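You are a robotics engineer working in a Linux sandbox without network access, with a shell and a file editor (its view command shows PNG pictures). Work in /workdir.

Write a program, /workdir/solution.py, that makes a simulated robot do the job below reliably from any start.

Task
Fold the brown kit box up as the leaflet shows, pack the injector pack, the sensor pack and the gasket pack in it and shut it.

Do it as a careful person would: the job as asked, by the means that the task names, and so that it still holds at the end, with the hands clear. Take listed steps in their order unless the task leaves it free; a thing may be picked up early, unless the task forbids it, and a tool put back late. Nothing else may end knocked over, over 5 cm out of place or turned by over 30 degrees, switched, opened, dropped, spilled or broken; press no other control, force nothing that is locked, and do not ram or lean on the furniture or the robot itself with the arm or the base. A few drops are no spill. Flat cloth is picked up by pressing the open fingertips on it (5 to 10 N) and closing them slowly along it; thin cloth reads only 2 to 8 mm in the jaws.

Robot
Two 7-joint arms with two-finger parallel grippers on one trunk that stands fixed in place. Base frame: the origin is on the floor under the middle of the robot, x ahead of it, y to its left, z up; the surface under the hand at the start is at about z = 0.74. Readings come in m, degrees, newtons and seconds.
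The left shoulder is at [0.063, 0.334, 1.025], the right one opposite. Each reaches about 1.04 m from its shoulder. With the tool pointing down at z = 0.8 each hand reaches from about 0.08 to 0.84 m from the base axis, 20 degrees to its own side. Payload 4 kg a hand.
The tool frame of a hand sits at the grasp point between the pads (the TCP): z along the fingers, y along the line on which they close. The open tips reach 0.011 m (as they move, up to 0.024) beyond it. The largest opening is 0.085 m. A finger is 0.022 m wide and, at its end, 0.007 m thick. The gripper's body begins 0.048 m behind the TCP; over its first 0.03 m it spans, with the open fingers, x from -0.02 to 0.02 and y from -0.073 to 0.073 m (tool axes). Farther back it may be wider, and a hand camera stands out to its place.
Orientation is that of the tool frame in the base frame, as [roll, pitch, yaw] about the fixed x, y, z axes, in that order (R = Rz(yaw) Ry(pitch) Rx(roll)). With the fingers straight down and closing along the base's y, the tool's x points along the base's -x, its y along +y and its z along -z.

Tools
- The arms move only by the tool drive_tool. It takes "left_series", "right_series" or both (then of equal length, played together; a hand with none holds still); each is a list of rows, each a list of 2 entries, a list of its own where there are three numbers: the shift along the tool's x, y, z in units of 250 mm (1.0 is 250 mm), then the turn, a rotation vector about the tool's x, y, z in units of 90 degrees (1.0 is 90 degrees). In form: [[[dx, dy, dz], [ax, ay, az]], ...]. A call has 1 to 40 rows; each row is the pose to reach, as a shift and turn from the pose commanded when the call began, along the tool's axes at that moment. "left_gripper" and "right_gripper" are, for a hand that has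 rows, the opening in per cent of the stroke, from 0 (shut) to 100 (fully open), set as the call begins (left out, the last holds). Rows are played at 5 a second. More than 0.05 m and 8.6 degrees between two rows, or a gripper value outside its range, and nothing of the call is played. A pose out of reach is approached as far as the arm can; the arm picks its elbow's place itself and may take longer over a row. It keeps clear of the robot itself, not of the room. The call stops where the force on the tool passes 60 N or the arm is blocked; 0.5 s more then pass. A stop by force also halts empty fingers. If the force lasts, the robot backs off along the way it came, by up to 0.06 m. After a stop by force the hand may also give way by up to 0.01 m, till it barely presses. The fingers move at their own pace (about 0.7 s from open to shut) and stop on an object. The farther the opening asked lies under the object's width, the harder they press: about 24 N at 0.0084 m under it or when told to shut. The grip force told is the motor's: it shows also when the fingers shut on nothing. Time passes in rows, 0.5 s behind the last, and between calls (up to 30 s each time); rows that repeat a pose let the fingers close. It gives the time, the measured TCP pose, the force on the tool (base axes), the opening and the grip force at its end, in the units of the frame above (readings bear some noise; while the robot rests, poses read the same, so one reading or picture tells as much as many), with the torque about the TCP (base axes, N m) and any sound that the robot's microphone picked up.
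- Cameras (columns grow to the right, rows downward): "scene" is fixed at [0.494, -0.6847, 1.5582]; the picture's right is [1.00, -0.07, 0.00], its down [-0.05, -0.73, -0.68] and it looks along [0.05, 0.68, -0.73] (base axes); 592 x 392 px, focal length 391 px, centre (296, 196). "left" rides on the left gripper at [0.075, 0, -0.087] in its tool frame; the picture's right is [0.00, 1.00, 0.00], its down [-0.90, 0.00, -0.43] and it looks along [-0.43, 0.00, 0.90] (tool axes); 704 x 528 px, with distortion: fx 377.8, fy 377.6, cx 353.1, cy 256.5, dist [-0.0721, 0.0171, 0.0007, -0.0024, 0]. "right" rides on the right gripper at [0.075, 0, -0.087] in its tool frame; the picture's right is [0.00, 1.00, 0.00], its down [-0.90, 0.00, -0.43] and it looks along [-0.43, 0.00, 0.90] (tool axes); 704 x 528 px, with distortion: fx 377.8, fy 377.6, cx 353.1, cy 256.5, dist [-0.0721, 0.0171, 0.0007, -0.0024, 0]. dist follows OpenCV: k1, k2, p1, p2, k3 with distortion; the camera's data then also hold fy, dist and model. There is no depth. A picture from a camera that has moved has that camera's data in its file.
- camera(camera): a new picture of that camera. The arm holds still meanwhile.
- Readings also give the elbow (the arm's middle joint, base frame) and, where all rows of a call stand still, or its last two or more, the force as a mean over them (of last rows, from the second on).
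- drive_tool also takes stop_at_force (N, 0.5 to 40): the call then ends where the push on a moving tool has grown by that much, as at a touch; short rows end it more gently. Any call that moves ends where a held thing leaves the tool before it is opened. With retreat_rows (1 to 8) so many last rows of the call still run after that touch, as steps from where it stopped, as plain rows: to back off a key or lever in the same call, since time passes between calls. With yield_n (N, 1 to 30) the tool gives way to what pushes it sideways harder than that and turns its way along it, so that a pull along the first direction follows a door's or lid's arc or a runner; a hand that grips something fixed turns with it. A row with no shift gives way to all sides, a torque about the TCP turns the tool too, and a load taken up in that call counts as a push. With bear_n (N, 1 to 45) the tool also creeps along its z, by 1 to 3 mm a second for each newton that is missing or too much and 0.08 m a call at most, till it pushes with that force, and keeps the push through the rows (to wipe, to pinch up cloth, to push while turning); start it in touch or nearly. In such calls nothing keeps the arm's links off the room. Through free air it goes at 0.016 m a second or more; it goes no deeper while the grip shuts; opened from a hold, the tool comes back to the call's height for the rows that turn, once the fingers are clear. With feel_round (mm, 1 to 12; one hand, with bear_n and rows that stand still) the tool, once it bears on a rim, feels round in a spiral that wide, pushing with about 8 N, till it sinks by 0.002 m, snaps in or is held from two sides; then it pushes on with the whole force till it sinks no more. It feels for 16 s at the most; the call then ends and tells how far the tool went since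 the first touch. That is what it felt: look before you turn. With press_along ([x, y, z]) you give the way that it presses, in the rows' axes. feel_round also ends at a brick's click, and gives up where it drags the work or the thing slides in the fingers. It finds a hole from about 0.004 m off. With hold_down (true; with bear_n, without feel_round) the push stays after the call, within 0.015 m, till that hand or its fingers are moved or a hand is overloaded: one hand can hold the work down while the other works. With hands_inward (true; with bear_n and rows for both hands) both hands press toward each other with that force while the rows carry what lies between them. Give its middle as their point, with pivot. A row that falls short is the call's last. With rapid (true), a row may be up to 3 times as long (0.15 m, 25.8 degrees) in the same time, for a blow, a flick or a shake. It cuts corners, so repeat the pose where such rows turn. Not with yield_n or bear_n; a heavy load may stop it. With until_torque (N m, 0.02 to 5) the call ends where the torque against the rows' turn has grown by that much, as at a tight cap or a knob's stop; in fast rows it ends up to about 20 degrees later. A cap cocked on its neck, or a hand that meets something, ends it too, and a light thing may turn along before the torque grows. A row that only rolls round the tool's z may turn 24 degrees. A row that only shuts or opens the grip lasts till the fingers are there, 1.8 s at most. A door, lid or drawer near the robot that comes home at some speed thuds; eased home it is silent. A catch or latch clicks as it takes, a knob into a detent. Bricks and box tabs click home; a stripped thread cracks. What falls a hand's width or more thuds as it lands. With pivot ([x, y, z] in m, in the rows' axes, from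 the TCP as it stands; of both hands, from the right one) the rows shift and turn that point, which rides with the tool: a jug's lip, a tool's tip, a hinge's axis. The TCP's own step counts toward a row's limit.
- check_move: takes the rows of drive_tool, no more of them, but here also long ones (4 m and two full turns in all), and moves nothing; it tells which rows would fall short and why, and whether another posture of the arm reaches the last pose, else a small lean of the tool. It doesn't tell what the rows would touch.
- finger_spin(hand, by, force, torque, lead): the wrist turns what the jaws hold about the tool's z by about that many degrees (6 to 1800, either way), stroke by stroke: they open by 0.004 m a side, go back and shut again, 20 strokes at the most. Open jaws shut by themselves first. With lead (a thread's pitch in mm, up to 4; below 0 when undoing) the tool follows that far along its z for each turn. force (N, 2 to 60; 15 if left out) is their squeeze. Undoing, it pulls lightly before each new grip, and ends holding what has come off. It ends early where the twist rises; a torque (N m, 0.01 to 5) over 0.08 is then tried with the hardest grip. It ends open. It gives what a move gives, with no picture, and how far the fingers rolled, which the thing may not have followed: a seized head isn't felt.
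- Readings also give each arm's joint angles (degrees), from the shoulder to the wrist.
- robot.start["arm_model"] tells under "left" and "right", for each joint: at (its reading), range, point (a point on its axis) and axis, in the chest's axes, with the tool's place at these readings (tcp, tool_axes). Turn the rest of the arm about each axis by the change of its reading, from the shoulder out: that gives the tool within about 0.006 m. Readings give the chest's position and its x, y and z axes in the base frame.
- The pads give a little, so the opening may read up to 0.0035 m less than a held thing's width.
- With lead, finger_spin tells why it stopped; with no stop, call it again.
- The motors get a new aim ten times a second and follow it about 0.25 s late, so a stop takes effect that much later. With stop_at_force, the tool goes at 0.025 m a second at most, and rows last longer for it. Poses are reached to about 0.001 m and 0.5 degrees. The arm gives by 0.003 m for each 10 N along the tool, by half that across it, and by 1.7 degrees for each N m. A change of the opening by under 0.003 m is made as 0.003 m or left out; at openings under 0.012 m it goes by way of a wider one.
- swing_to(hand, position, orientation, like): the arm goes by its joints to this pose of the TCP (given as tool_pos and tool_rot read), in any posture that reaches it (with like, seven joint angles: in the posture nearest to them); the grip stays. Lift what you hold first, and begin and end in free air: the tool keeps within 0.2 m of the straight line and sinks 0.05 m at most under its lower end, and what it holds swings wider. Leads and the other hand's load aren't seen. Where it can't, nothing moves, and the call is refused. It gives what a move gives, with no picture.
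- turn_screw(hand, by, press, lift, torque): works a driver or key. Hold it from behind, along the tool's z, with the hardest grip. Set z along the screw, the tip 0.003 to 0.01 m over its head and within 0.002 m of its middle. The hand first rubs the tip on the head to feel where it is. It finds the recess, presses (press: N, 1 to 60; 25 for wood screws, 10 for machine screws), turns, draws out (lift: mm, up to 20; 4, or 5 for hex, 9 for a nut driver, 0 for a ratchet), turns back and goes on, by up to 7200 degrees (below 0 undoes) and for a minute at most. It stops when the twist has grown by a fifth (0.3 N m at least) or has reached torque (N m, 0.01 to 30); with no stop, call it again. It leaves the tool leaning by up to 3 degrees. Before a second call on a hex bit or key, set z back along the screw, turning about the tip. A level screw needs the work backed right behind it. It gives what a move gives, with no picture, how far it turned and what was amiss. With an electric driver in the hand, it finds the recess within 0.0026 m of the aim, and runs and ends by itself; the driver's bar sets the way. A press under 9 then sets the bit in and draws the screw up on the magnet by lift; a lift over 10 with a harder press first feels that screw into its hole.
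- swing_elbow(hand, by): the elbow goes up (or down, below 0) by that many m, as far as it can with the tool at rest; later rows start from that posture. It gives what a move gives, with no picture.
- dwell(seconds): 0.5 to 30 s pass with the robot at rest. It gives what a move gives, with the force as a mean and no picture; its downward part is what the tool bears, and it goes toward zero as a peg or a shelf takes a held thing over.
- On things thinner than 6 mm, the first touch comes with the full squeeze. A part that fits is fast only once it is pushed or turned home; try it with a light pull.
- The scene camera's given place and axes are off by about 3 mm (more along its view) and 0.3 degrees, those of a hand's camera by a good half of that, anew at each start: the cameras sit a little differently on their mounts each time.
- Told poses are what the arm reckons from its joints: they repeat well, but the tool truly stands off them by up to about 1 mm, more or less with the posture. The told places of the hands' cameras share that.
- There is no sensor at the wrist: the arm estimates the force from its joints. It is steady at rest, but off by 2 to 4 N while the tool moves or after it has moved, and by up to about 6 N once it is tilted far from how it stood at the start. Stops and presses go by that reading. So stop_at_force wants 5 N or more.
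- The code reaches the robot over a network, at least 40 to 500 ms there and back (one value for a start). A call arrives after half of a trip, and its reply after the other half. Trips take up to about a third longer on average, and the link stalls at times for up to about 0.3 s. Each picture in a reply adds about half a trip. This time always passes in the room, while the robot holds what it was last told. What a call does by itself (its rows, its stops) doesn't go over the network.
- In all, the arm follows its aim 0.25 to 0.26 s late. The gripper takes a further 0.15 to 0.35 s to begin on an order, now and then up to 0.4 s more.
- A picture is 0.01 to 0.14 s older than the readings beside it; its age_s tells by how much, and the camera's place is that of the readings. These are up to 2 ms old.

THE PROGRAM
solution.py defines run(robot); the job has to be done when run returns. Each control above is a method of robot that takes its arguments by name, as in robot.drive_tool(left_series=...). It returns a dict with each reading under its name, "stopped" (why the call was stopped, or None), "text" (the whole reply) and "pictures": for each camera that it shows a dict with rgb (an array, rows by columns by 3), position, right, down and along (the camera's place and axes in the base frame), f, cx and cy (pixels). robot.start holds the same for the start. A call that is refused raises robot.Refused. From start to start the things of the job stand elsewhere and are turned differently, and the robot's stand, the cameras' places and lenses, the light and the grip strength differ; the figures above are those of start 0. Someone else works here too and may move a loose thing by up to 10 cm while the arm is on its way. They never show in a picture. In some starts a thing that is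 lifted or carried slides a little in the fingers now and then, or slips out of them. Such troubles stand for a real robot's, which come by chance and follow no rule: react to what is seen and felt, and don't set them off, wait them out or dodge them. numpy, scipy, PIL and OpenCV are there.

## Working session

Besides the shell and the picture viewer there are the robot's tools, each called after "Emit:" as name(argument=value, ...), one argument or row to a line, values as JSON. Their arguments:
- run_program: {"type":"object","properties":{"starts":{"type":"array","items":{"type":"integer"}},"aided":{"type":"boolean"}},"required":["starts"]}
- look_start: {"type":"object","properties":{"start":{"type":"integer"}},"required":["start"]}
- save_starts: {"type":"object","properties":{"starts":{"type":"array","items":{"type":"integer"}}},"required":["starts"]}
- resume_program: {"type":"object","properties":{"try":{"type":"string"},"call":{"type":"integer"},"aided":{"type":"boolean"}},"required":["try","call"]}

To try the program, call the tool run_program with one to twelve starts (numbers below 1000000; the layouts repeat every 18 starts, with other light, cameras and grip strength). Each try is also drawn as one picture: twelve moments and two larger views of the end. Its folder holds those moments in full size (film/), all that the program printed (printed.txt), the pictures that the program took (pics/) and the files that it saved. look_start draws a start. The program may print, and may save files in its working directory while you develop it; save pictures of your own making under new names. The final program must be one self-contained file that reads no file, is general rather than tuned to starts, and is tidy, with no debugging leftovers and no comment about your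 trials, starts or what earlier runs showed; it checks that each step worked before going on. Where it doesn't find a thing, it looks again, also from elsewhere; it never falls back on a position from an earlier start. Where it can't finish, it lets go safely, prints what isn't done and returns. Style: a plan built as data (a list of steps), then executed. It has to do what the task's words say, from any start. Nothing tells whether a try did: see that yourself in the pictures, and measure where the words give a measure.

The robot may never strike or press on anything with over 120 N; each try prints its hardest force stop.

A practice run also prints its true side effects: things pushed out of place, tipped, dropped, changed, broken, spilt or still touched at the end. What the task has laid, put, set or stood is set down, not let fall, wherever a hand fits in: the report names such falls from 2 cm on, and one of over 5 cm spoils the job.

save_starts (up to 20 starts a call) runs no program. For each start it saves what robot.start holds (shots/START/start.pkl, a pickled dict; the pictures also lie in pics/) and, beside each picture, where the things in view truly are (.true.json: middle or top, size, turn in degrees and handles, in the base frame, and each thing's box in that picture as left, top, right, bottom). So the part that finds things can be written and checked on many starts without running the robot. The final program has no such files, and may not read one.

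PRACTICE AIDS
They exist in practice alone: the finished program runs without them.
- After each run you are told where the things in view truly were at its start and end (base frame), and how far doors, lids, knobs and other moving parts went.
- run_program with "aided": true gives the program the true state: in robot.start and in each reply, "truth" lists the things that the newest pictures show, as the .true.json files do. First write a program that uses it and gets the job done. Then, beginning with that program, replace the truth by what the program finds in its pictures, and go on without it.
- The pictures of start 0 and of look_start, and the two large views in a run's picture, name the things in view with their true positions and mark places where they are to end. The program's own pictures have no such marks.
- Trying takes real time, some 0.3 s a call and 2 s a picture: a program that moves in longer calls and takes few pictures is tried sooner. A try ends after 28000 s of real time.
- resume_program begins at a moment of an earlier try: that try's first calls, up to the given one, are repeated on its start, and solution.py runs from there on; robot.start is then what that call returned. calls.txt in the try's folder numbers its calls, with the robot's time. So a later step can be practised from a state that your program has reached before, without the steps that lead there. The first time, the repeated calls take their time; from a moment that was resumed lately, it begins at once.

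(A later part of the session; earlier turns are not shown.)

```bash
cd /workdir; cat dev/vision.py
```

```text
# ---------------------------------------------------------------- the blank

def rectangle(length, half, end=None):
    return [(0, -half), (length, -(end or half)), (length, end or half), (0, half)]


def mirrored(outline, sign):
    return [(x, sign * y) for x, y in outline]


EAR = [(0, 51.5), (39.5, 51.5), (60, 41.5), (60, 3.2), (0, 3.2)]
WING = [(45.8, 56.3), (45.8, 138.3), (0, 157), (0, 7), (9.5, 8.8), (18.5, 13.3), (27.5, 22.3), (36.5, 35.3)]
SIDE_WALL = [(53, -83.5), (53, 83.5), (0, 83.5), (0, -83.5)]

# name: parent, a point of the crease on the parent, the way out from it, the outline, whether its first edge shows flutes.
# The box's x runs to the far side and its y to the front wall.
PANELS = {
    'base': (None, (-101.5, 0), 0, rectangle(203, 86.5), False),
    'far side': ('base', (203, 0), 0, SIDE_WALL, True),
    'near side': ('base', (0, 0), 180, SIDE_WALL, True),
    'far front ear': ('far side', (0, 83.5), 90, mirrored(EAR, -1), True),
    'far back ear': ('far side', (0, -83.5), -90, EAR, True),
    'near front ear': ('near side', (0, -83.5), -90, EAR, True),
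    'near back ear': ('near side', (0, 83.5), 90, mirrored(EAR, -1), True),
    'front wall': ('base', (101.5, 86.5), 90, rectangle(53.1, 103), False),
    'wall top': ('front wall', (53.1, 0), 0, rectangle(6.2, 101), False),
    'inner wall': ('wall top', (6.2, 0), 0, rectangle(52.7, 98.5, 96), False),
    'back wall': ('base', (101.5, -86.5), -90, rectangle(53.2, 103), False),
    'lid': ('back wall', (53.2, 0), 0, rectangle(163.3, 96.5), False),
    'far wing': ('lid', (0, 96.5), 90, mirrored(WING, -1), True),
    'near wing': ('lid', (0, -96.5), -90, WING, True),
    'flap': ('lid', (163.3, 0), 0, rectangle(47, 93, 80), False),
}
HINGES = list(PANELS)[1:]
PLACE = ['x', 'y', 'yaw']


def rocked(angle):
    """A turn about the back wall's crease that lifts the front and lowers the lid."""
    return shift(0, -86.5, CARD / 2) @ turn('x', angle) @ shift(0, 86.5, -CARD / 2)


def panel_frames(state):
    """Where each panel is. A state holds the box's place, the angle of each crease and whether the box lies rocked onto its lid."""
    frames = {None: flat(*(state[k] for k in PLACE)) @ rocked(state['on lid'] * state['back wall']) @ shift(z=CARD / 2 + state.get('z', 0))}
    for name, (parent, hinge, outward, _, _) in PANELS.items():
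        frames[name] = frames[parent] @ shift(*hinge) @ turn('z', outward) @ turn('y', -state.get(name, 0))
    return frames


def prism(frame, outline, low, high):
    return np.array([(x, y, z, 1) for z in (low, high) for x, y in outline]) @ frame[:3].T


def box_solids(frames):
    return [prism(frames[name], panel[3], -CARD / 2, CARD / 2) for name, panel in PANELS.items()]


# ---------------------------------------------------------------- the packs

Pack = namedtuple('Pack', 'size hue saturation chroma spot')
PACKS = {
    'injector pack': Pack((90, 40, 27), (8, 29), 0.68, 0.3, (-22, -49.5)),
    'sensor pack': Pack((65, 48, 26), (110, 170), 0.35, 0.1, (-42, 17)),
    'gasket pack': Pack((75, 52, 20), (41, 65), 0.55, 0.26, (44, 8)),
}


# ---------------------------------------------------------------- pictures

class View:
    """A picture of a hand's camera, freed of distortion."""
    ZOOM = 2

    def __init__(self, picture, mount=(0, 0, 0)):
        lens = np.array([[picture['f'], 0, picture['cx']], [0, picture.get('fy', picture['f']), picture['cy']], [0, 0, 1]])
        rgb = cv2.undistort(picture['rgb'], lens, np.array(picture.get('dist', np.zeros(5)), float)).astype(np.float32)
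        self.axes = np.array([picture['right'], picture['down'], picture['along']])
        self.eye = np.multiply(picture['position'], 1000) + mount @ self.axes
        self.matrix = lens @ self.axes
        rows, columns = np.indices(rgb.shape[:2])
        across, down = abs(columns - lens[0, 2]) / lens[0, 0], (rows - lens[1, 2]) / lens[1, 1]
        self.clear = (down < 0.115) | (down < 0.5) & (across < 0.29) | (down < 0.3) & (across > 0.62)   # not behind the open fingers
        rays = np.dstack([columns, rows, np.ones_like(rows)]) @ np.linalg.inv(self.matrix).T
        self.ground = self.eye[:2] + rays[..., :2] * ((TABLE - self.eye[2]) / np.minimum(rays[..., 2:], -0.05))
        red, green, blue = cv2.split(rgb)
        self.hsv = cv2.cvtColor(cv2.GaussianBlur(rgb, (0, 0), 0.8) / 255, cv2.COLOR_RGB2HSV)
        self.warmth = (red - blue) / (red + blue + 20)
        self.shade = np.log(red + green + blue + 30)
        self.table = (abs(self.hsv[..., 0] - 207) < 22) & (self.hsv[..., 1] > 0.22) & (self.hsv[..., 2] > 0.15)
        self.card = (abs(self.hsv[..., 0] - 32) < 12) & (abs(self.hsv[..., 1] - 0.45) < 0.2)

    def coloured(self, pack):
        hue, saturation, value = cv2.split(self.hsv)
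        return (hue > pack.hue[0]) & (hue < pack.hue[1]) & (saturation > pack.saturation) & (value > 0.1)

    def pixels(self, points):
        p = (points - self.eye) @ self.matrix.T
        return p[:, :2] / np.maximum(p[:, 2:], 20)

    def weigh(self, evidence):
        """A finer map of how much each pixel speaks for the thing that is looked for, from -1 to 1."""
        return cv2.resize((np.clip(evidence, -1, 1) * self.clear).astype(np.float32), None, fx=self.ZOOM, fy=self.ZOOM)

    def outline(self, evidence, solids, margin=2):
        """The part of the map round these convex solids, and the mask of what they cover in it."""
        hulls = [cv2.convexHull(np.int32(((self.pixels(s) + 0.5) * self.ZOOM - 0.5) * 16)) for s in solids]
        corners = np.vstack(hulls)[:, 0] // 16
        low, high = np.clip([corners.min(0) - margin, corners.max(0) + margin], [[0], [1]], np.subtract(evidence.shape[::-1], [[1], [0]]))
        part = evidence[low[1]:high[1], low[0]:high[0]]
        mask = np.zeros(part.shape, np.uint8)
        for hull in hulls:
            cv2.fillConvexPoly(mask, np.int32(hull - low * 16), 1, cv2.LINE_8, 4)
        return part, mask

    def cover(self, evidence, solids):
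        part, mask = self.outline(evidence, solids)
        return cv2.mean(part, mask)[0] * cv2.countNonZero(mask) / self.ZOOM ** 2

    def contrast(self, evidence, solids):
        """How well the solids' outline follows a border in the map: 1 at best. Also the outline's length."""
        part, mask = self.outline(evidence, solids, 12)
        near, far = np.ones((5, 5), np.uint8), np.ones((15, 15), np.uint8)
        inside = part[(cv2.erode(mask, near) > cv2.erode(mask, far)) & (part != 0)]
        outside = part[(cv2.dilate(mask, far) > cv2.dilate(mask, near)) & (part != 0)]
        return ((inside > 0).mean() - (outside > 0).mean(), inside.size) if inside.size and outside.size else (0.0, 0)

    def ripple(self, a, b):
        """How strongly the flutes of a cut edge show along the line from a to b."""
        x, y = self.pixels(np.linspace(a, b, int(np.linalg.norm(b - a)))).T.astype(np.float32)[:, None]
        wave = np.diff(cv2.remap(self.shade, x, y, cv2.INTER_LINEAR, borderMode=cv2.BORDER_REPLICATE)[0])
        return np.minimum(abs(wave), 0.2).sum()

    def bare(self, x, y, radius):
        """Whether nothing but table shows round this place."""
        near = np.linalg.norm(self.ground - [x, y], axis=2) < radius
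        return near.sum() > 500 and not near[[0, -1]].any() and not near[:, [0, -1]].any() and (self.table & self.clear)[near].mean() > 0.97


def climb(score, state, names, steps):
    """Improves the named entries of a state in ever finer steps."""
    moves = [{name: 0.3 if name == 'yaw' else 1} for name in names]
    if 'back wall' in names and 'lid' in names:
        moves.append({'back wall': 1, 'lid': -1})
    best = score(state)
    for step in steps:
        for _ in range(12):
            before = best
            for move in moves:
                for sign in (1, -1):
                    trial = {**state, **{name: state[name] + sign * step * share for name, share in move.items()}}
                    value = score(trial)
                    if value > best + 0.5:
                        best, state = value, trial
                        break
            if best == before:
                break
    return state


def find_edge(views):
    """How far ahead the blue top of the table begins, or None."""
    bins = np.arange(150, 700, 2.0)
    blue, other = 0, 0
    for view in views:
        x, ahead = view.ground[..., 0], view.clear & (abs(view.ground[..., 1]) < 450)
        blue += np.histogram(x[ahead & view.table], bins)[0]
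        other += np.histogram(x[ahead & ~view.table & ~view.card], bins)[0]
    share = np.convolve(blue, np.ones(8), 'valid') / (np.convolve(blue + other, np.ones(8), 'valid') + 50)
    rise = share[8:] - share[:-8]
    return bins[rise.argmax() + 8] - 2 if rise.max() > 0.5 else None


def card_evidence(view, edge):
    """Brown card against the blue table, or against the floor in front of it."""
    on_table = view.ground[..., 0] > edge + 4
    card, table = (np.median(view.warmth[on_table & view.clear & mask]) if (on_table & view.clear & mask).sum() > 300 else usual
                   for mask, usual in ((view.card, 0.23), (view.table, -0.3)))
    ground = np.where(on_table, table, table + 0.75 * (card - table))
    return view.weigh((2 * view.warmth - card - ground) / (card - ground))


def find_box(views, edge, state, scanned=(), refined=()):
    """Fits the blank to the pictures: its place, and creases that are searched anew or only refined. None if it does not fit."""
    maps = [card_evidence(view, edge) for view in views]

    def score(trial):
        if trial['back wall'] + trial['lid'] > 183:
            return -np.inf
        frames = panel_frames(trial)
        solids = box_solids(frames)
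        rims = [prism(frames[name], panel[3][:2], 0, 0)[:2] for name, panel in PANELS.items()
                if panel[4] and abs(frames[name][2, 2]) < 0.7]
        return sum(view.cover(evidence, solids) + 12 * sum(view.ripple(*rim) for rim in rims) for view, evidence in zip(views, maps))

    if 'lid' not in scanned:
        rests = (0, 1) if 18 < state['back wall'] < 55 else (0,)
        state = max((climb(score, {**state, 'on lid': rest}, PLACE, (48, 24, 12, 6, 3, 1.5)) for rest in rests), key=score)
    for _ in range(2):
        if 'lid' in scanned:
            lids = [{**state, 'on lid': 0, 'back wall': back, 'lid': lid} for back in range(0, 91, 9) for lid in range(0, 100, 9)]
            lids += [{**state, 'on lid': 1, 'back wall': back, 'lid': 0} for back in range(20, 55, 5)]
            state = climb(score, max([state] + lids, key=score), PLACE, (48, 24, 12, 6, 3))
        for name in scanned:
            angles = np.arange(-50 if name.endswith('ear') else 0, 126, 2.0)
            state = max([state] + [{**state, name: a} for a in angles], key=score)
        state = climb(score, state, PLACE + [*dict.fromkeys([*scanned, *refined])], (3, 1.5, 0.7, 0.3))
    fits = np.array([view.contrast(evidence, box_solids(panel_frames(state))) for view, evidence in zip(views, maps)])
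    state['fit'] = fits[:, 0] @ fits[:, 1] / (fits[:, 1].sum() + 500)
    return state if state['fit'] > 0.6 else None


def find_pack(views, edge, pack):
    """The frame of a pack on the table or in the box, or None. A patch of its colour tells where to fit its shape."""
    length, width, height = pack.size
    outline = [(x * length / 2, y * width / 2) for x in (-1, 1) for y in (-1, 1)]
    found = []
    for view in views:
        own = view.coloured(pack) & view.clear & (view.ground[..., 0] > edge - 20) & (abs(view.ground[..., 1]) < 710)
        vivid = view.hsv[..., 1] * view.hsv[..., 2] > pack.chroma   # shaded card is orange too, but dull
        _, labels = cv2.connectedComponents(np.uint8(own))
        sizes = np.bincount(labels[own & vivid], minlength=1)
        seeds = [i for i in np.argsort(-sizes)[:3] if sizes[i] > max(25, (labels == i).sum() / 5)]
        if not seeds:
            continue
        other = np.any([view.coloured(p) for p in PACKS.values() if p is not pack], axis=0)
        card = cv2.morphologyEx(np.uint8(view.card), cv2.MORPH_OPEN, np.ones((7, 7), np.uint8)) > 0   # a blurred orange rim looks like card
        evidence = view.weigh(np.where(own, 1, np.where(view.table | card | other, -1, 0.8)))

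        def solid(s):
            return [prism(flat(s['x'], s['y'], s['turn']), outline, 0, height)]

        def score(s):
            return view.cover(evidence, solid(s))

        for seed in seeds:
            spot = view.ground[labels == seed].mean(0)
            x, y = spot + (view.eye[:2] - spot) * height / (view.eye[2] - TABLE)
            names = ['x', 'y', 'turn']
            rough = max((climb(score, {'x': x, 'y': y, 'turn': a}, names, (14, 7)) for a in range(0, 180, 45)), key=score)
            state = climb(score, rough, names, (3, 1.5, 0.7, 0.3))
            area = cv2.contourArea(cv2.convexHull(np.float32(view.pixels(solid(state)[0]))))
            if state['x'] > edge and view.contrast(evidence, solid(state))[0] > 0.35:
                found.append((score(state) / area, flat(*state.values())))
    fit, frame = max(found, key=lambda f: f[0], default=(0, None))
    return frame if fit > 0.6 else None
```

```bash
cd /workdir; sed -n 1,330p dev/steps.py
```

```text
# ---------------------------------------------------------------- the job

class Job:
    def __init__(self, robot):
        self.arms = Arms(robot)
        self.state = dict.fromkeys(PLACE + HINGES + ['on lid'], 0.0)
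        self.locked = {'wall top', 'inner wall'}
        self.edge = None
        self.views = []
        self.packs = {}
        self.extra = 0.0
        self.load = None

    @property
    def box(self):
        return flat(*(self.state[k] for k in PLACE))

    @property
    def height(self):
        """How high a hand has to be to pass over the box."""
        return max(110.0, np.vstack(box_solids(panel_frames(self.state)))[:, 2].max() - TABLE + 55)

    def go(self, poses, then=None, gaps=None):
        self.arms.travel(poses, self.height, then, gaps)

    def placed(self, frame):
        self.state.update(x=frame[0, 3], y=frame[1, 3], yaw=heading(frame))

    def in_box(self, frame):
        return (np.linalg.inv(self.box) @ frame)[:2, 3]

    def inside(self, name):
        return name in self.packs and 'front wall' in self.locked and (abs(self.in_box(self.packs[name])) < (100, 85)).all()

    def packed(self, name):
        """Whether the pack lies on its own place in the box."""
        if not self.inside(name):
            return False
        askew = sin(heading(self.packs[name]) - self.state['yaw'])
        return (abs(self.in_box(self.packs[name]) - PACKS[name].spot) < (12, 10)).all() and abs(askew) < sin(14)

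    # ------------------------------------------------------------ looking

    def take_views(self, poses):
        self.straighten([h for h in HANDS if not self.arms.upright(h)])
        self.go({h: within_reach(h, p) for h, p in poses.items()}, gaps=dict.fromkeys(poses, 85))
        self.views = [self.arms.view(h) for h in poses]

    def note_packs(self, names=PACKS):
        seen = {name: find_pack(self.views, self.edge, PACKS[name]) for name in names}
        self.packs.update({name: frame for name, frame in seen.items() if frame is not None})
        return [name for name, frame in seen.items() if frame is not None]

    def overviews(self):
        """Takes pictures of the whole table from one place after another."""
        for x, y, lean in ((500, 280, 25), (400, 200, 15), (580, 380, 30), (420, 430, 15)):
            self.take_views({h: hand_at(x, y * SIDE[h], TABLE + 430, -lean) for h in HANDS})
            yield

    def straighten(self, hands):
        """Swings these arms into their usual posture, high over the table."""
        arms = self.arms
        for hand in HANDS if hands else ():
            arms.tried({hand: [within_reach(hand, arms.raised(hand, 360))]})
        for hand in sorted(hands, key=lambda h: -SIDE[h] * arms.aim[h][1, 3]):
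            arms.swing(hand, hand_at(500, 280 * SIDE[hand], TABLE + 430, -25))

    def survey(self):
        """Brings the arms into a good posture and finds the table's edge, the blank and the packs."""
        self.straighten(HANDS)
        found = False
        for _ in self.overviews():
            self.edge = self.edge or find_edge(self.views)
            if self.edge:
                self.note_packs()
                found = found or self.search()
                if found and len(self.packs) == len(PACKS):
                    return
        if not found:
            raise Failed('the blank was not found')

    def calibrate(self):
        """Finds how the cameras truly sit on the hands, from where the blank seems to lie as the hands turn."""
        frame, rows, seen = self.box, [], []
        for spin, vs in ((0, (125, -125)), (90, (135, -225))):
            self.take_views({h: frame @ hand_at(20, v, 280, spin=spin * SIDE[h]) for h, v in zip(HANDS, vs)})
            for hand, view in zip(HANDS, self.views):
                fit = find_box([view], self.edge, {**self.state, 'z': 0.0}, refined=['z'])
                if fit is None:
                    raise Failed('the blank was not seen')
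                rows.append(np.hstack([np.eye(3)[:, :2]] + [-view.axes.T * (h == hand) for h in HANDS]))
                seen += [fit['x'], fit['y'], fit['z']]
        found, misfit = np.linalg.lstsq(np.vstack(rows), seen, rcond=None)[:2]
        self.mark(f'{found} {misfit}')
        if misfit[0] > 20 or abs(found[2:]).max() > 10:
            raise Failed('the blank has moved')
        self.arms.mount = {h: self.arms.mount[h] + off for h, off in zip(HANDS, found[2:].reshape(2, 3))}
        self.look()

    def search(self):
        """Looks for the box wherever card shows in the newest pictures."""
        card = np.vstack([v.ground[v.card & v.clear & (abs(v.ground[..., 0] - self.edge - 250) < 250)] for v in self.views])
        if len(card) < 1000:
            return False
        x, y = np.median(card, axis=0)
        fits = [find_box(self.views, self.edge, {**self.state, 'x': x, 'y': y + 60, 'yaw': yaw}) for yaw in (-35, 0, 35)]
        fits = [fit for fit in fits if fit]
        if fits:
            self.state = max(fits, key=lambda fit: fit['fit'])
        return bool(fits)

    def look(self, creases=()):
        """Finds the box again from above, and measures the named creases anew."""
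        for attempt, (u, v) in enumerate(((20, 125), (-10, 160), (20, 125))):
            if attempt == 2 and not any(self.search() for _ in self.overviews()):
                break
            frame = flat(self.state['x'], self.state['y'], 0)
            poses = {h: frame @ hand_at(u, v * SIDE[h], 280) for h in HANDS}
            if self.state['lid'] > 80:   # a lid that is ajar shows only from low down
                poses['right'] = frame @ hand_at(u, -280, 170, side=-50)
            self.take_views(poses)
            for hand in HANDS if self.state['lid'] < 80 else ():
                self.arms.settle(hand)
            free = [name for name in HINGES if name not in self.locked]
            state = find_box(self.views, self.edge, self.state, [name for name in free if name in creases or attempt],
                             [name for name in free if abs(self.state[name]) > 4])
            if state:
                moved = apart(self.box, flat(*(state[k] for k in PLACE)))[0] > 45
                self.state = state
                if state['x'] - self.edge < 135:
                    self.edge = find_edge(self.views) or self.edge
                self.note_packs()
                return self.look(creases) if moved else None
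        raise Failed('the box was not found')

    # ------------------------------------------------------------ moving the box

    def edge_in_box(self, v):
        """Where the table's front edge crosses the box's frame, at v along it."""
        return (self.edge - self.box[0, 3] - self.box[0, 1] * v) / self.box[0, 0]

    def pin(self, spot, height):
        """The shut hand with its lowest edge this high over the flat card. spot: u, v, lean, side, spin."""
        pose = hand_at(*spot[:2], CARD + height, *spot[2:])
        return self.box @ shift(z=abs(pose[2, 0]) * PAD + abs(pose[2, 1]) * 6.5) @ pose

    def with_lid(self, pose):
        """The way down to a pose on the flat card. Where the lid stands up, the fingertips rock the box over onto it."""
        back = self.state['back wall']
        tip = np.linalg.inv(self.box) @ pose @ [0, 0, TIP, 1]
        angles = np.linspace(back + 5, 0, 12) if back > 8 else [0]
        return [shift(*(self.box @ (rocked(-a) @ tip - tip))[:3]) @ pose for a in angles]

    def bring(self, inset, *ys):
        """Brings the box square to the table, with its middle inset from the edge. Packs in the way are set aside first."""
        y = np.interp(self.edge, (300, 450), ys)
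        for _ in range(10):
            for name in PACKS:
                if name in self.packs and not self.inside(name) and self.in_the_way(*self.packs[name][:2, 3]):
                    self.set_aside(name)
                    self.look()
            goal = flat(self.edge + inset, y, 0)
            off, turned = abs(goal - self.box)[:2, 3], abs(self.state['yaw'])
            if off[0] < max(5, inset / 15) and off[1] < 15 and turned < 2.2 and not self.state['on lid']:
                return
            if 'front wall' in self.locked:
                self.carry(goal)
            elif inset < 110 and (off[0] > 110 or off[1] > 90 or turned > 8):
                self.slide(shift(135 - inset) @ goal)
            else:
                self.slide(goal)
            self.look()
        raise Failed('the box would not stay in its place')

    def slide(self, goal):
        """Drags the blank with the fingertips of both hands."""
        box, spots = self.box, {'left': 30, 'right': -230}
        distance, angle = apart(box, goal)
        shares = np.linspace(0, 1, int(max(distance / 15, angle / 2.5)) + 2)

        def finger(hand, share, z):
            way = ((goal - box) @ [10, spots[hand], 0, 1])[:3]
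            far = np.linalg.norm(way) + 1e-6
            lead = share * way / far * min(4 + 0.09 * far, 16, far)   # the arms give and the fingers creep
            return shift(*lead) @ between(box, goal, share) @ hand_at(10, spots[hand], z, side=10 * SIDE[hand])

        self.go({h: finger(h, 0, 12) for h in HANDS}, gaps=dict.fromkeys(HANDS, 0))
        path = [(0, 3), (0, 0.5)] + [(share, 0.5) for share in shares] + [(1, 0.5), (1, 4.5), (1, 20)]
        self.arms.move({h: [finger(h, *p) for p in path] for h in HANDS})
        self.placed(goal)

    def over_front(self, z, tilt=0.0):
        return self.box @ rocked(tilt) @ hand_at(0, 83.4, z)

    def take_front(self):
        """The left hand grips the double front wall, and sets the box back on its base if it lies on its lid."""
        tilt = self.state['on lid'] * self.state['back wall']
        self.go({'left': self.over_front(68, tilt), 'right': within_reach('right', self.box @ hand_at(20, -320, 250))}, gaps={'left': 32})
        self.arms.move({'left': [self.over_front(32, tilt)]}, stop_at_force=GENTLE)
        self.arms.move({}, {'left': 0})
        self.mark('front')
        if not 6 < self.arms.gap('left') < 13:
            raise Failed('the front wall was missed')
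        if tilt:
            self.arms.move({'left': [self.over_front(32, a) for a in np.linspace(tilt, 0, 10)]})
            self.state['on lid'] = 0
            self.mark('based')

    def leave_front(self):
        self.arms.move({'left': [self.over_front(32)] * 4 + [self.over_front(100)]}, {'left': 32})

    def carry(self, goal):
        self.take_front()
        self.placed(goal)
        self.arms.move({'left': [self.over_front(32)]}, step=20)
        self.leave_front()

    # ------------------------------------------------------------ folding

    def fold(self, panel, hand, hinge, outward, length, angle, most, pin, lean=(22, 22), depth=(17, 11), side=0, spin=180,
             across=0, beyond=None, seesaw=False, press=9, firm=0, hold=3, links=(), back=None):
        """Folds a panel over by angle, so that it springs back to where it belongs. One hand pins the blank; the other gets
        under the panel's rim, beyond the table's edge or while the blank is tipped over that edge, and follows its arc."""
        arms, other = self.arms, OTHER[hand]
        angle = min(angle + self.extra, most)
        if beyond:
            hinge = (self.edge_in_box(hinge[1] + sin(outward) * (length + sum(w for w, _ in links))) - beyond, hinge[1])
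        frame = self.box @ shift(*hinge, CARD / 2) @ turn('z', outward)
        point = (-PAD * cos(spin), -9 * sin(spin))

        def finger(a, inward=0.0, base=np.eye(4), tilt=0.0):
            now, deep = np.interp(a, (45, angle), lean), np.interp(a, (60, 110), depth)
            left = a
            for width, limit in links:
                base, left = base @ turn('y', -min(left, limit)) @ shift(width), max(0.0, left - limit)
            rim = base @ turn('y', -left) @ np.array([length, 0, -CARD / 2, 1])
            slope = max(a + tilt, 90 - now)
            return frame @ hand_at(rim[0] - deep * cos(slope) - inward, across * np.interp(a, (25, 70), (0, 1)),
                                   rim[2] - deep * sin(slope), now, side, spin, point=point)

        first = max(0.0, self.state[panel] - 20) if not links else 0.0
        if seesaw and first < 22:
            pivot = self.edge_in_box(pin[1])

            def tipped(t):
                return self.box @ shift(pivot) @ turn('y', -t) @ shift(-pivot)

            def astride(z, t=0.0):
                return tipped(t) @ hand_at(min(pivot + 30, -25), pin[1], z, side=5 * SIDE[other], spin=90 * SIDE[hand], gap=85)

            def kept_up(t):
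                rise = (hinge[0] + length - pivot) * sin(10) - (hinge[0] - pivot) * sin(t)
                return np.degrees(np.arcsin(rise / length)) - t

            def under(t, inward):
                return finger(kept_up(t), inward, np.linalg.inv(frame) @ tipped(t) @ np.linalg.inv(self.box) @ frame, t)

            down = self.with_lid(astride(3.5)) + [astride(-2.5)] + [astride(-6.5, t) for t in (0, 3.3, 6.7, 10)]
            self.go({other: shift(z=10) @ down[0], hand: under(10, -19)}, {other: down}, {other: 85, hand: 0})
            tilts = [10, *np.linspace(10, 0, 8)]
            arms.move({hand: [under(10, -8)] + [under(t, 2) for t in tilts], other: [astride(-9, t) for t in [10, *tilts]]})
            first, path = kept_up(0), []
        else:
            spot = (*pin, 0, 15 * SIDE[other], 90 * SIDE[other]) if seesaw else pin
            down = self.with_lid(self.pin(spot, 2)) + [self.pin(spot, z) for z in (-press / 2, -press)]
            self.go({other: shift(z=10) @ down[0], hand: finger(first, -25)}, {other: down}, dict.fromkeys(HANDS, 0))
            path = [finger(first, -8), finger(first)]
        self.state['on lid'] = int(self.state['back wall'] > 8)
        self.mark('set')
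        sweep = np.linspace(first, angle, int((angle - first) / 9) + 2)
        arms.move({hand: path + [finger(a, np.interp(a, (30, 70), (2.5, 0))) for a in sweep]})
        arms.firm({hand: finger(angle)}, firm)
        arms.wait(hold)
        self.mark('folded')
        way = [finger(a) for a in np.linspace(angle, back or 0.55 * angle - 15, 6)[1:]]
        way.append(shift(*frame[:3, :3] @ [12, 0, 25]) @ way[-1])
        arms.move({hand: way + [shift(z=50) @ way[-1]], other: [arms.aim[other]] * 7 + [shift(z=20) @ arms.aim[other], arms.raised(other, 110)]})
        self.state[panel] = 0.6 * (links[0][1] if links else angle) - 3
        if links:
            self.state.update({'wall top': 56.0, 'inner wall': 23.0})

    def turn_ears(self, left, right, angle=155):
        """Turns two diagonal ears in. Each hand grips one, so that they hold the box between them."""
        arms, ears = self.arms, {'left': left, 'right': right}
        angle = min(angle + self.extra, 168)

        def grip(hand, a, up=34):
            far, front = (1 if ears[hand].startswith('far') else -1), SIDE[hand]
            side = self.state['far side' if far > 0 else 'near side']
            return (self.box @ shift(101.5 * far, 83.5 * front, CARD / 2) @ turn('y', (90 - side) * far) @ turn('z', a * far * front)
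                    @ hand_at(0, 36 * front, up, spin=-90 * far * front))

        start = {h: self.state[ears[h]] for h in HANDS}
        self.go({h: grip(h, start[h], 60) for h in HANDS}, gaps=dict.fromkeys(HANDS, 36))
        arms.move({h: [grip(h, start[h])] for h in HANDS}, stop_at_force=GENTLE)
        arms.move({}, dict.fromkeys(HANDS, 0))
        self.mark('shut')
        if not all(1.5 < arms.gap(h) < 6 for h in HANDS):
            raise Failed('an ear was missed')
        arms.move({h: [grip(h, a) for a in np.linspace(start[h], angle, 24)] for h in HANDS})
        arms.wait(3)
        self.mark('folded')
        arms.move({h: [grip(h, a) for a in np.linspace(angle, 90, 10)] for h in HANDS})
        arms.move({h: [grip(h, 90)] * 3 + [grip(h, 90, 90)] for h in HANDS}, dict.fromkeys(HANDS, 22))
        self.state.update({left: 87.0, right: 87.0})

    def roll_front(self):
        """Raises the front wall with one finger, rolls the inner wall over the ears with the other and presses its tabs home."""
        arms, front = self.arms, min(self.state['front wall'] - 3, 78)

        def astride(height, gap, off=0.0, lean=0.0, wall=90):
            """The hand over the front wall, with the outer fingertip at this height of the wall's outer face."""
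            return (self.box @ shift(0, 86.5, CARD / 2) @ turn('x', wall - 90)
                    @ hand_at(0, CARD / 2 + off, height - CARD / 2, side=lean, gap=gap, point=(0, -gap / 2)))

        spot = (10, -45, 0, -18, -90)
        pin = [self.pin(spot, -7)]
        self.go({'right': self.pin(spot, 12), 'left': astride(80, 46, 7, 15, front)},
                {'right': [self.pin(spot, 2), self.pin(spot, -4)] + pin, 'left': [astride(44, 46, 7, 15, front)]}, {'left': 46, 'right': 0})
        self.mark('set')
        arms.move({'left': [astride(44, 46, np.interp(a, (front, front + 12), (7, -1)), 15, a) for a in np.linspace(front, 90, 8)]
                   + [astride(37, 46, 0, 12), astride(31, 46, 0, 8)]})
        self.mark('down')
        arms.move({'left': [astride(z, 32, 0, 6) for z in (31, 30, 26, 22)], 'right': pin}, {'left': 32})
        arms.move({'left': [astride(z, 24, 0, 2) for z in (22, 21, 17, 14)], 'right': pin}, {'left': 24})
        self.mark('24')
        arms.move({'left': [astride(12, 22, 0, -2), astride(10, 22, 0, -4)], 'right': pin})
        arms.move({'left': [astride(10, 22, 0, -4)] * 3, 'right': pin}, {'left': 0})
```

```bash
cd /workdir; sed -n 330,800p dev/steps.py
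```

```text
        arms.move({'left': [astride(10, 22, 0, -4)] * 3, 'right': pin}, {'left': 0})
        self.mark('shut')
        for lean in (6, -4) * 6:
            if arms.gap('left') < 10.5:
                break
            arms.move({'left': [astride(12, arms.gap('left'), 2, lean)] * 3, 'right': pin})
            self.mark('rock')
        arms.move({'left': [astride(12, 9)] * 2, 'right': pin})
        arms.wait(2)
        arms.move({'left': [astride(12, 9)] * 4 + [astride(70, 9)], 'right': pin * 6 + [shift(z=20) @ pin[0], arms.raised('right', 120)]}, {'left': 24})
        self.mark('open')
        top = [self.box @ hand_at(0, 83.4, z, spin=90) for z in (70, 54, 50, 46, 46, 42, 42, 42, 50, 60, 90)]
        self.go({'left': top[0]}, {'left': top[1:]}, {'left': 0})
        self.state.update({'front wall': 90.0, 'wall top': 90.0, 'inner wall': 90.0})

    def lock_front(self):
        """From here on the front wall, the sides and the front ears hold one another square."""
        names = ['front wall', 'far side', 'near side', 'far front ear', 'near front ear']
        self.state.update(dict.fromkeys(names, 90.0))
        self.locked.update(names)

    def break_back(self, lever=135, angle=56, sides=(24, 32)):
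        """Starts the back wall's crease. Lifting by the near wing, and not by the far end, leaves the lid's crease stiff."""
        arms, spot = self.arms, (0, -35, 0, 15, 90)

        def finger(a, inward=0.0):
            return self.box @ shift(-142.3 + inward, -86.5 - lever * cos(a), lever * sin(a)) @ hand_at(
                0, 0, 0, -25, np.interp(a, (0, angle), sides), point=(PAD, 0)) @ shift(z=17)

        self.go({'left': self.pin(spot, 12), 'right': finger(0, -25)}, {'left': [self.pin(spot, z) for z in (2, -5, -10)]}, dict.fromkeys(HANDS, 0))
        arms.move({'right': [finger(0, -8), finger(0)] + [finger(a, 3) for a in np.linspace(0, angle, 14)]})
        self.mark('folded')
        arms.move({'right': [finger(a) for a in np.linspace(angle, 5, 6)] + [finger(5, -25), shift(z=100) @ finger(5, -25)],
                   'left': [arms.aim['left']] * 7 + [shift(z=20) @ arms.aim['left'], arms.raised('left', 130)]})
        self.state['back wall'] = 13.0

    def on_lid(self, back, lid, lever, off=0.0):
        """The right fingertips on the outside of the lid, this far from the lid's own crease."""
        a = back + lid
        v = 86.5 + 53.2 * cos(back) + lever * cos(a) + (CARD / 2 + off) * sin(a)
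        z = CARD / 2 + 53.2 * sin(back) + lever * sin(a) - (CARD / 2 + off) * cos(a)
        return self.box @ turn('z', -90) @ hand_at(v, 0, z, np.interp(a, (10, 30, 70, 90), (35, 45, 45, 35)), point=(-PAD, 0))

    def on_wall(self, sign, off, z, gap=0):
        """Fingertips against the outside of the front (1) or back (-1) wall."""
        return self.box @ turn('z', 90 * sign) @ hand_at(87.8 + off, 0, z, 30, gap=gap, point=(-PAD, 0))

    def on_corner(self, rise, flap, ahead=0.0, above=0.0):
        """The open left hand astride the tuck flap's crease, with the lid this many degrees above level: one
        fingertip on the lid, the other on the flap."""
        gap, lever = 40, 27
        out, down = lever * cos(flap) + CARD / 2 * sin(flap), lever * sin(flap) - CARD / 2 * cos(flap)
        lean = np.degrees(np.arcsin((down + CARD / 2) / gap))
        return (self.box @ shift(0, -86.5, 54.5) @ turn('x', rise)
                @ hand_at(0, 163.3 + out + ahead, above - down, side=lean, gap=gap, point=(0, -gap / 2)))

    def lift_back(self):
        """The right hand pushes the back wall upright by the lid. A lid that lies low is scooped up first."""
        lid, back, bent = self.on_lid, self.state['back wall'], self.state['lid']
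        if back + bent < 70:
            low = max(5.5, back - 14)
            end = 163 if self.state['flap'] > 25 else 207
            start = lid(low, 0, max(235, end + 45))
            way = ([lid(low + a, 0, end + beyond) for a, beyond in ((0, 7), (3.5, 4), (6.5, -3))]
                   + [lid(a, 0, end - 15) for a in np.linspace(low + 10, 70, 8)] + [lid(70, 0, lever) for lever in (110, 70, 35)])
            back, bent = 70, 0
        else:
            start, way = lid(back, bent, 35, 45), []
        self.go({'right': start}, gaps={'right': 0})
        self.arms.move({'right': way + [lid(a, bent, 35) for a in np.linspace(back, 90, int((90 - back) / 7) + 2)]})
        self.mark('up')

    def raise_back(self):
        arms, lid = self.arms, self.on_lid
        self.take_front()
        self.lift_back()
        arms.firm({'right': lid(90, 0, 35)})
        self.mark('firm')
        arms.wait(2)
        arms.move({'right': [lid(a, 0, lever) for a, lever in ((75, 35), (62, 80), (52, 185), (20, 196), (15, 255))]})
        self.state['back wall'] = 32.0
        arms.move({'right': [arms.raised('right', self.height)]})
        self.leave_front()

    def shut(self, rise=27, tuck=106):
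        """Lowers the lid with the wings inside the box, bends the flap in behind the front wall and presses the lid home."""
        arms, lid, wall, corner = self.arms, self.on_lid, self.on_wall, self.on_corner
        rest = self.state['flap']
        self.go({'left': wall(1, 10, 40, 60)}, {'left': [wall(1, 0.5, 40, 60)]}, {'left': 60})
        self.lift_back()
        arms.move({'right': [lid(90, a, 35) for a in np.linspace(self.state['lid'], 90 - rise, 12)]})
        arms.firm({'right': lid(90, 90 - rise, 35)}, 1)
        self.mark('lid')
        arms.move({'left': [wall(1, 45, 40), shift(z=110) @ wall(1, 45, 40), corner(rise, rest, 25, 45), corner(rise, rest, 0, 20), corner(rise - 2, rest)]}, {'left': 40})
        self.mark('flap')
        arms.move({'right': [lid(90, 90 - rise, 35, 12), wall(-1, 30, 80), wall(-1, 30, 42), wall(-1, 2, 42)]})
        self.mark('back')
        shares = np.linspace(0, 1, 7)
        arms.move({'left': [corner(rise - 3, rest + t * (tuck - rest), -3 * t) for t in shares], 'right': [wall(-1, 2 - 6 * t, 42) for t in shares]})
        self.mark('push')
        arms.move({'left': [corner(a, tuck, -3) for a in np.linspace(rise - 3, 12.5, 6)]})
        self.mark('in')
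        arms.move({'left': [corner(12.5, tuck, ahead) for ahead in (3, 9, 15, 20)], 'right': [wall(-1, off, 42) for off in (-3, -2, -1, -0.5)]})
        self.mark('off')
        arms.move({'left': [corner(a, tuck, 20) for a in np.linspace(12.5, -0.4, 8)]})
        self.mark('down')
        arms.wait(3)
        arms.move({'left': [corner(0, tuck, 24, 4), corner(0, tuck, 40, 80)], 'right': [wall(-1, 10, 42), wall(-1, 20, 130)]})
        self.mark('left')
        self.state.update({'back wall': 88.0, 'lid': 92.0, 'flap': 87.0})
        arms.wait(5)
        self.mark('wait')

    # ------------------------------------------------------------ the packs

    def in_the_way(self, x, y):
        return x < self.edge + 335 and -345 < y < 410 or (abs(self.in_box(flat(x, y, 0)) - (0, -75)) < (205, 325)).all() and 'front wall' not in self.locked

    def hand_for(self, name):
        return 'left' if self.packs[name][1, 3] > self.state['y'] - 120 else 'right'

    def grasp_for(self, hand, name, most=45):
        """The grasp on a pack, with the hand leaning no more than the arm's reach asks for. Also that grasp in the pack's frame."""
        frame, (_, width, height) = self.packs[name], PACKS[name].size
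        if frame[:2, 0] @ (frame[:2, 3] - SHOULDER[:2] * [1, SIDE[hand]]) < 0:
            frame = frame @ turn('z', 180)
        leans = sorted(((lean, side) for lean in range(0, most + 1, 5) for side in range(-24, 25, 4)), key=lambda l: l[0] + 3 * abs(l[1]))
        for lean, side in leans:
            pose = frame @ hand_at(0, 0, max(7.0, height - 17) + PAD * sin(lean), -lean, side, gap=width)
            if REACH[0] < np.linalg.norm(arm_span(hand, shift(z=50) @ pose)) < REACH[1]:
                return pose, hand_at(0, 0, max(7.0, height - 17) + PAD * sin(lean), -lean, gap=width)
        raise Failed(f'the {name} is out of reach')

    def pick(self, name, lean=45):
        """Takes a pack after a close look at it. Returns the hand, and the tool's pose in the pack's frame."""
        arms, width, seen = self.arms, PACKS[name].size[1], name in self.packs
        for _ in range(7):
            if not seen and not any(self.note_packs([name]) for _ in self.overviews()):
                break
            hand = self.hand_for(name)
            aside = hand_at(self.edge + 150, 380 * SIDE[OTHER[hand]], TABLE + 280)
            hover = within_reach(hand, shift(z=100) @ self.grasp_for(hand, name)[0])
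            arms.travel({hand: hover, OTHER[hand]: within_reach(OTHER[hand], aside)}, 260, gaps={hand: 85})
            self.views = [arms.view(hand)]
            before, seen = self.packs[name], self.note_packs([name])
            if not seen or apart(before, self.packs[name])[0] > 30:
                continue
            pose, held = self.grasp_for(hand, name, lean)
            opening = min(85, width + (14 if self.inside(name) else 26))
            arms.move({hand: [shift(z=65) @ pose, shift(z=50 if self.inside(name) else 25) @ pose]}, {hand: opening})
            if arms.tried({hand: [pose]}, stop_at_force=GENTLE):
                arms.move({hand: [pose] * 3}, {hand: width - 6})
                self.mark('held')
                if abs(arms.gap(hand) - width + 1) < 3:
                    self.load = hand, width
                    return hand, held
                arms.move({hand: [pose] * 3}, {hand: opening})
            arms.move({hand: [shift(z=65) @ pose]})
        raise Failed(f'the {name} could not be taken')

    def bear(self, name, way, pose, room):
        """Carries the held pack along the way, lowers it to the pose and lets it go. If something is in
        its place, it is taken back."""
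        arms, (hand, width) = self.arms, self.load
        start = arms.aim[hand]
        del self.packs[name]
        arms.move({hand: [shift(z=12) @ start] + way}, step=30, holding=True)
        if arms.gap(hand) < width - 4:
            raise Failed(f'the {name} slipped out')
        arms.tried({hand: [pose]}, holding=True, stop_at_force=GENTLE)
        self.mark('down')
        if arms.pose(hand)[2, 3] - pose[2, 3] > 14:
            if arms.gap(hand) > width - 4:
                arms.move({hand: way[::-1]}, step=30, holding=True)
            raise Failed(f'the {name} did not get to its place')
        pose = arms.aim[hand]
        arms.move({hand: [pose] * 3 + [shift(z=10) @ pose, within_reach(hand, shift(z=80) @ pose)]}, {hand: width + room})
        self.load = None

    def set_aside(self, name):
        """Moves a pack to the nearest bare place that is out of the way and easy to reach."""
        spots = [(x, y) for x in np.arange(self.edge + 85, 720, 25) for y in (*range(440, 620, 20), *range(-380, -560, -20))]
        for _ in self.overviews():
            self.note_packs([name])
            bare = [s for s in spots if s[1] * SIDE[self.hand_for(name)] > 0 and not self.in_the_way(*s)
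                    and any(view.bare(*s, 68) for view in self.views)]
            if bare:
                break
        else:
            raise Failed(f'there is no room for the {name}')
        hand, held = self.pick(name)
        spot = min(bare, key=lambda s: np.linalg.norm(s - self.packs[name][:2, 3]))
        if spot[1] * SIDE[hand] < 0:
            raise Failed(f'the {name} has moved')
        pose = flat(*spot, 0) @ held
        self.bear(name, [shift(z=36) @ self.arms.aim[hand], shift(z=36) @ pose], pose, 20)
        self.packs[name] = flat(*spot, 0)

    def pack(self, name):
        """Carries a pack low, round the lid, and sets it down in the box."""
        u, v = PACKS[name].spot
        if self.packed(name):
            return
        if name in self.packs and self.grasp_for(self.hand_for(name), name)[1][2, 2] > -0.999:
            self.set_aside(name)
        hand, held = self.pick(name, 0)
        start, pose = self.arms.aim[hand], self.box @ shift(u, v, CARD) @ held
        lane = self.box @ (shift(u, 190) if hand == 'left' else shift(154, -30) @ turn('x', 20)) @ held
        wide = SIDE[hand] * max(SIDE[hand] * start[1, 3], SIDE[hand] * lane[1, 3])
        round_the_box = [(36, start), *((38, shift(y=wide - p[1, 3]) @ p) for p in (start, lane)), (38, lane), (72, lane)]
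        way = [(66, start)] if self.inside(name) else round_the_box
        self.bear(name, [shift(z=z) @ p for z, p in way + [(64, pose)]], pose, 7)

    # ------------------------------------------------------------ running the plan

    def mark(self, tag):
        pass

    def let_go(self):
        """Sets down a pack that is still held, frees both hands from whatever they touch and lifts them clear."""
        arms = self.arms
        if self.load and arms.gap(self.load[0]) > self.load[1] - 4:
            hand = self.load[0]
            arms.tried({hand: [shift(z=TABLE + 20 - arms.aim[hand][2, 3]) @ arms.aim[hand]]}, stop_at_force=GENTLE)
        self.load = None
        arms.tried({h: [arms.aim[h]] * 3 for h in HANDS}, {h: min(85, arms.gap(h) + 16) if arms.gap(h) > 1.5 else 0 for h in HANDS})
        for hand in HANDS:
            arms.tried({hand: [within_reach(hand, arms.aim[hand] @ shift(z=-70))]}, step=15)
        for hand in HANDS:
            arms.tried({hand: [within_reach(hand, arms.raised(hand, 260))]})

    def lacking(self, step):
        """What is not yet as the step should leave it."""
        return [name for name, window in step.wanted.items()
                if not (self.packed(name) if name in PACKS else window[0] <= self.state[name] <= window[1])]

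    def carry_out(self, step):
        """Does a step, checks it in new pictures and repeats it where it has not worked."""
        self.extra, acted, lost = 0.0, False, False
        for _ in range(5):
            try:
                if lost:
                    self.look(HINGES)
                if not acted:
                    if step.station:
                        self.bring(*step.station)
                    step.action(self, **step.how)
                    acted = True
                    if step.wanted:
                        self.look([*step.wanted, *step.moves])
                lacking = self.lacking(step)
                if not lacking:
                    return
                print(f'{step.title}: not yet right: {", ".join(lacking)}')
                short = [step.wanted[name][0] + 3 - self.state[name] for name in lacking if name in HINGES]
                self.extra += np.clip(max(short, default=0) / 0.6, 0, 12)
                acted = lost = False
            except Failed as failure:
                print(f'{step.title}: {failure}')
                self.let_go()
                lost = True
        raise Failed(step.title)
```

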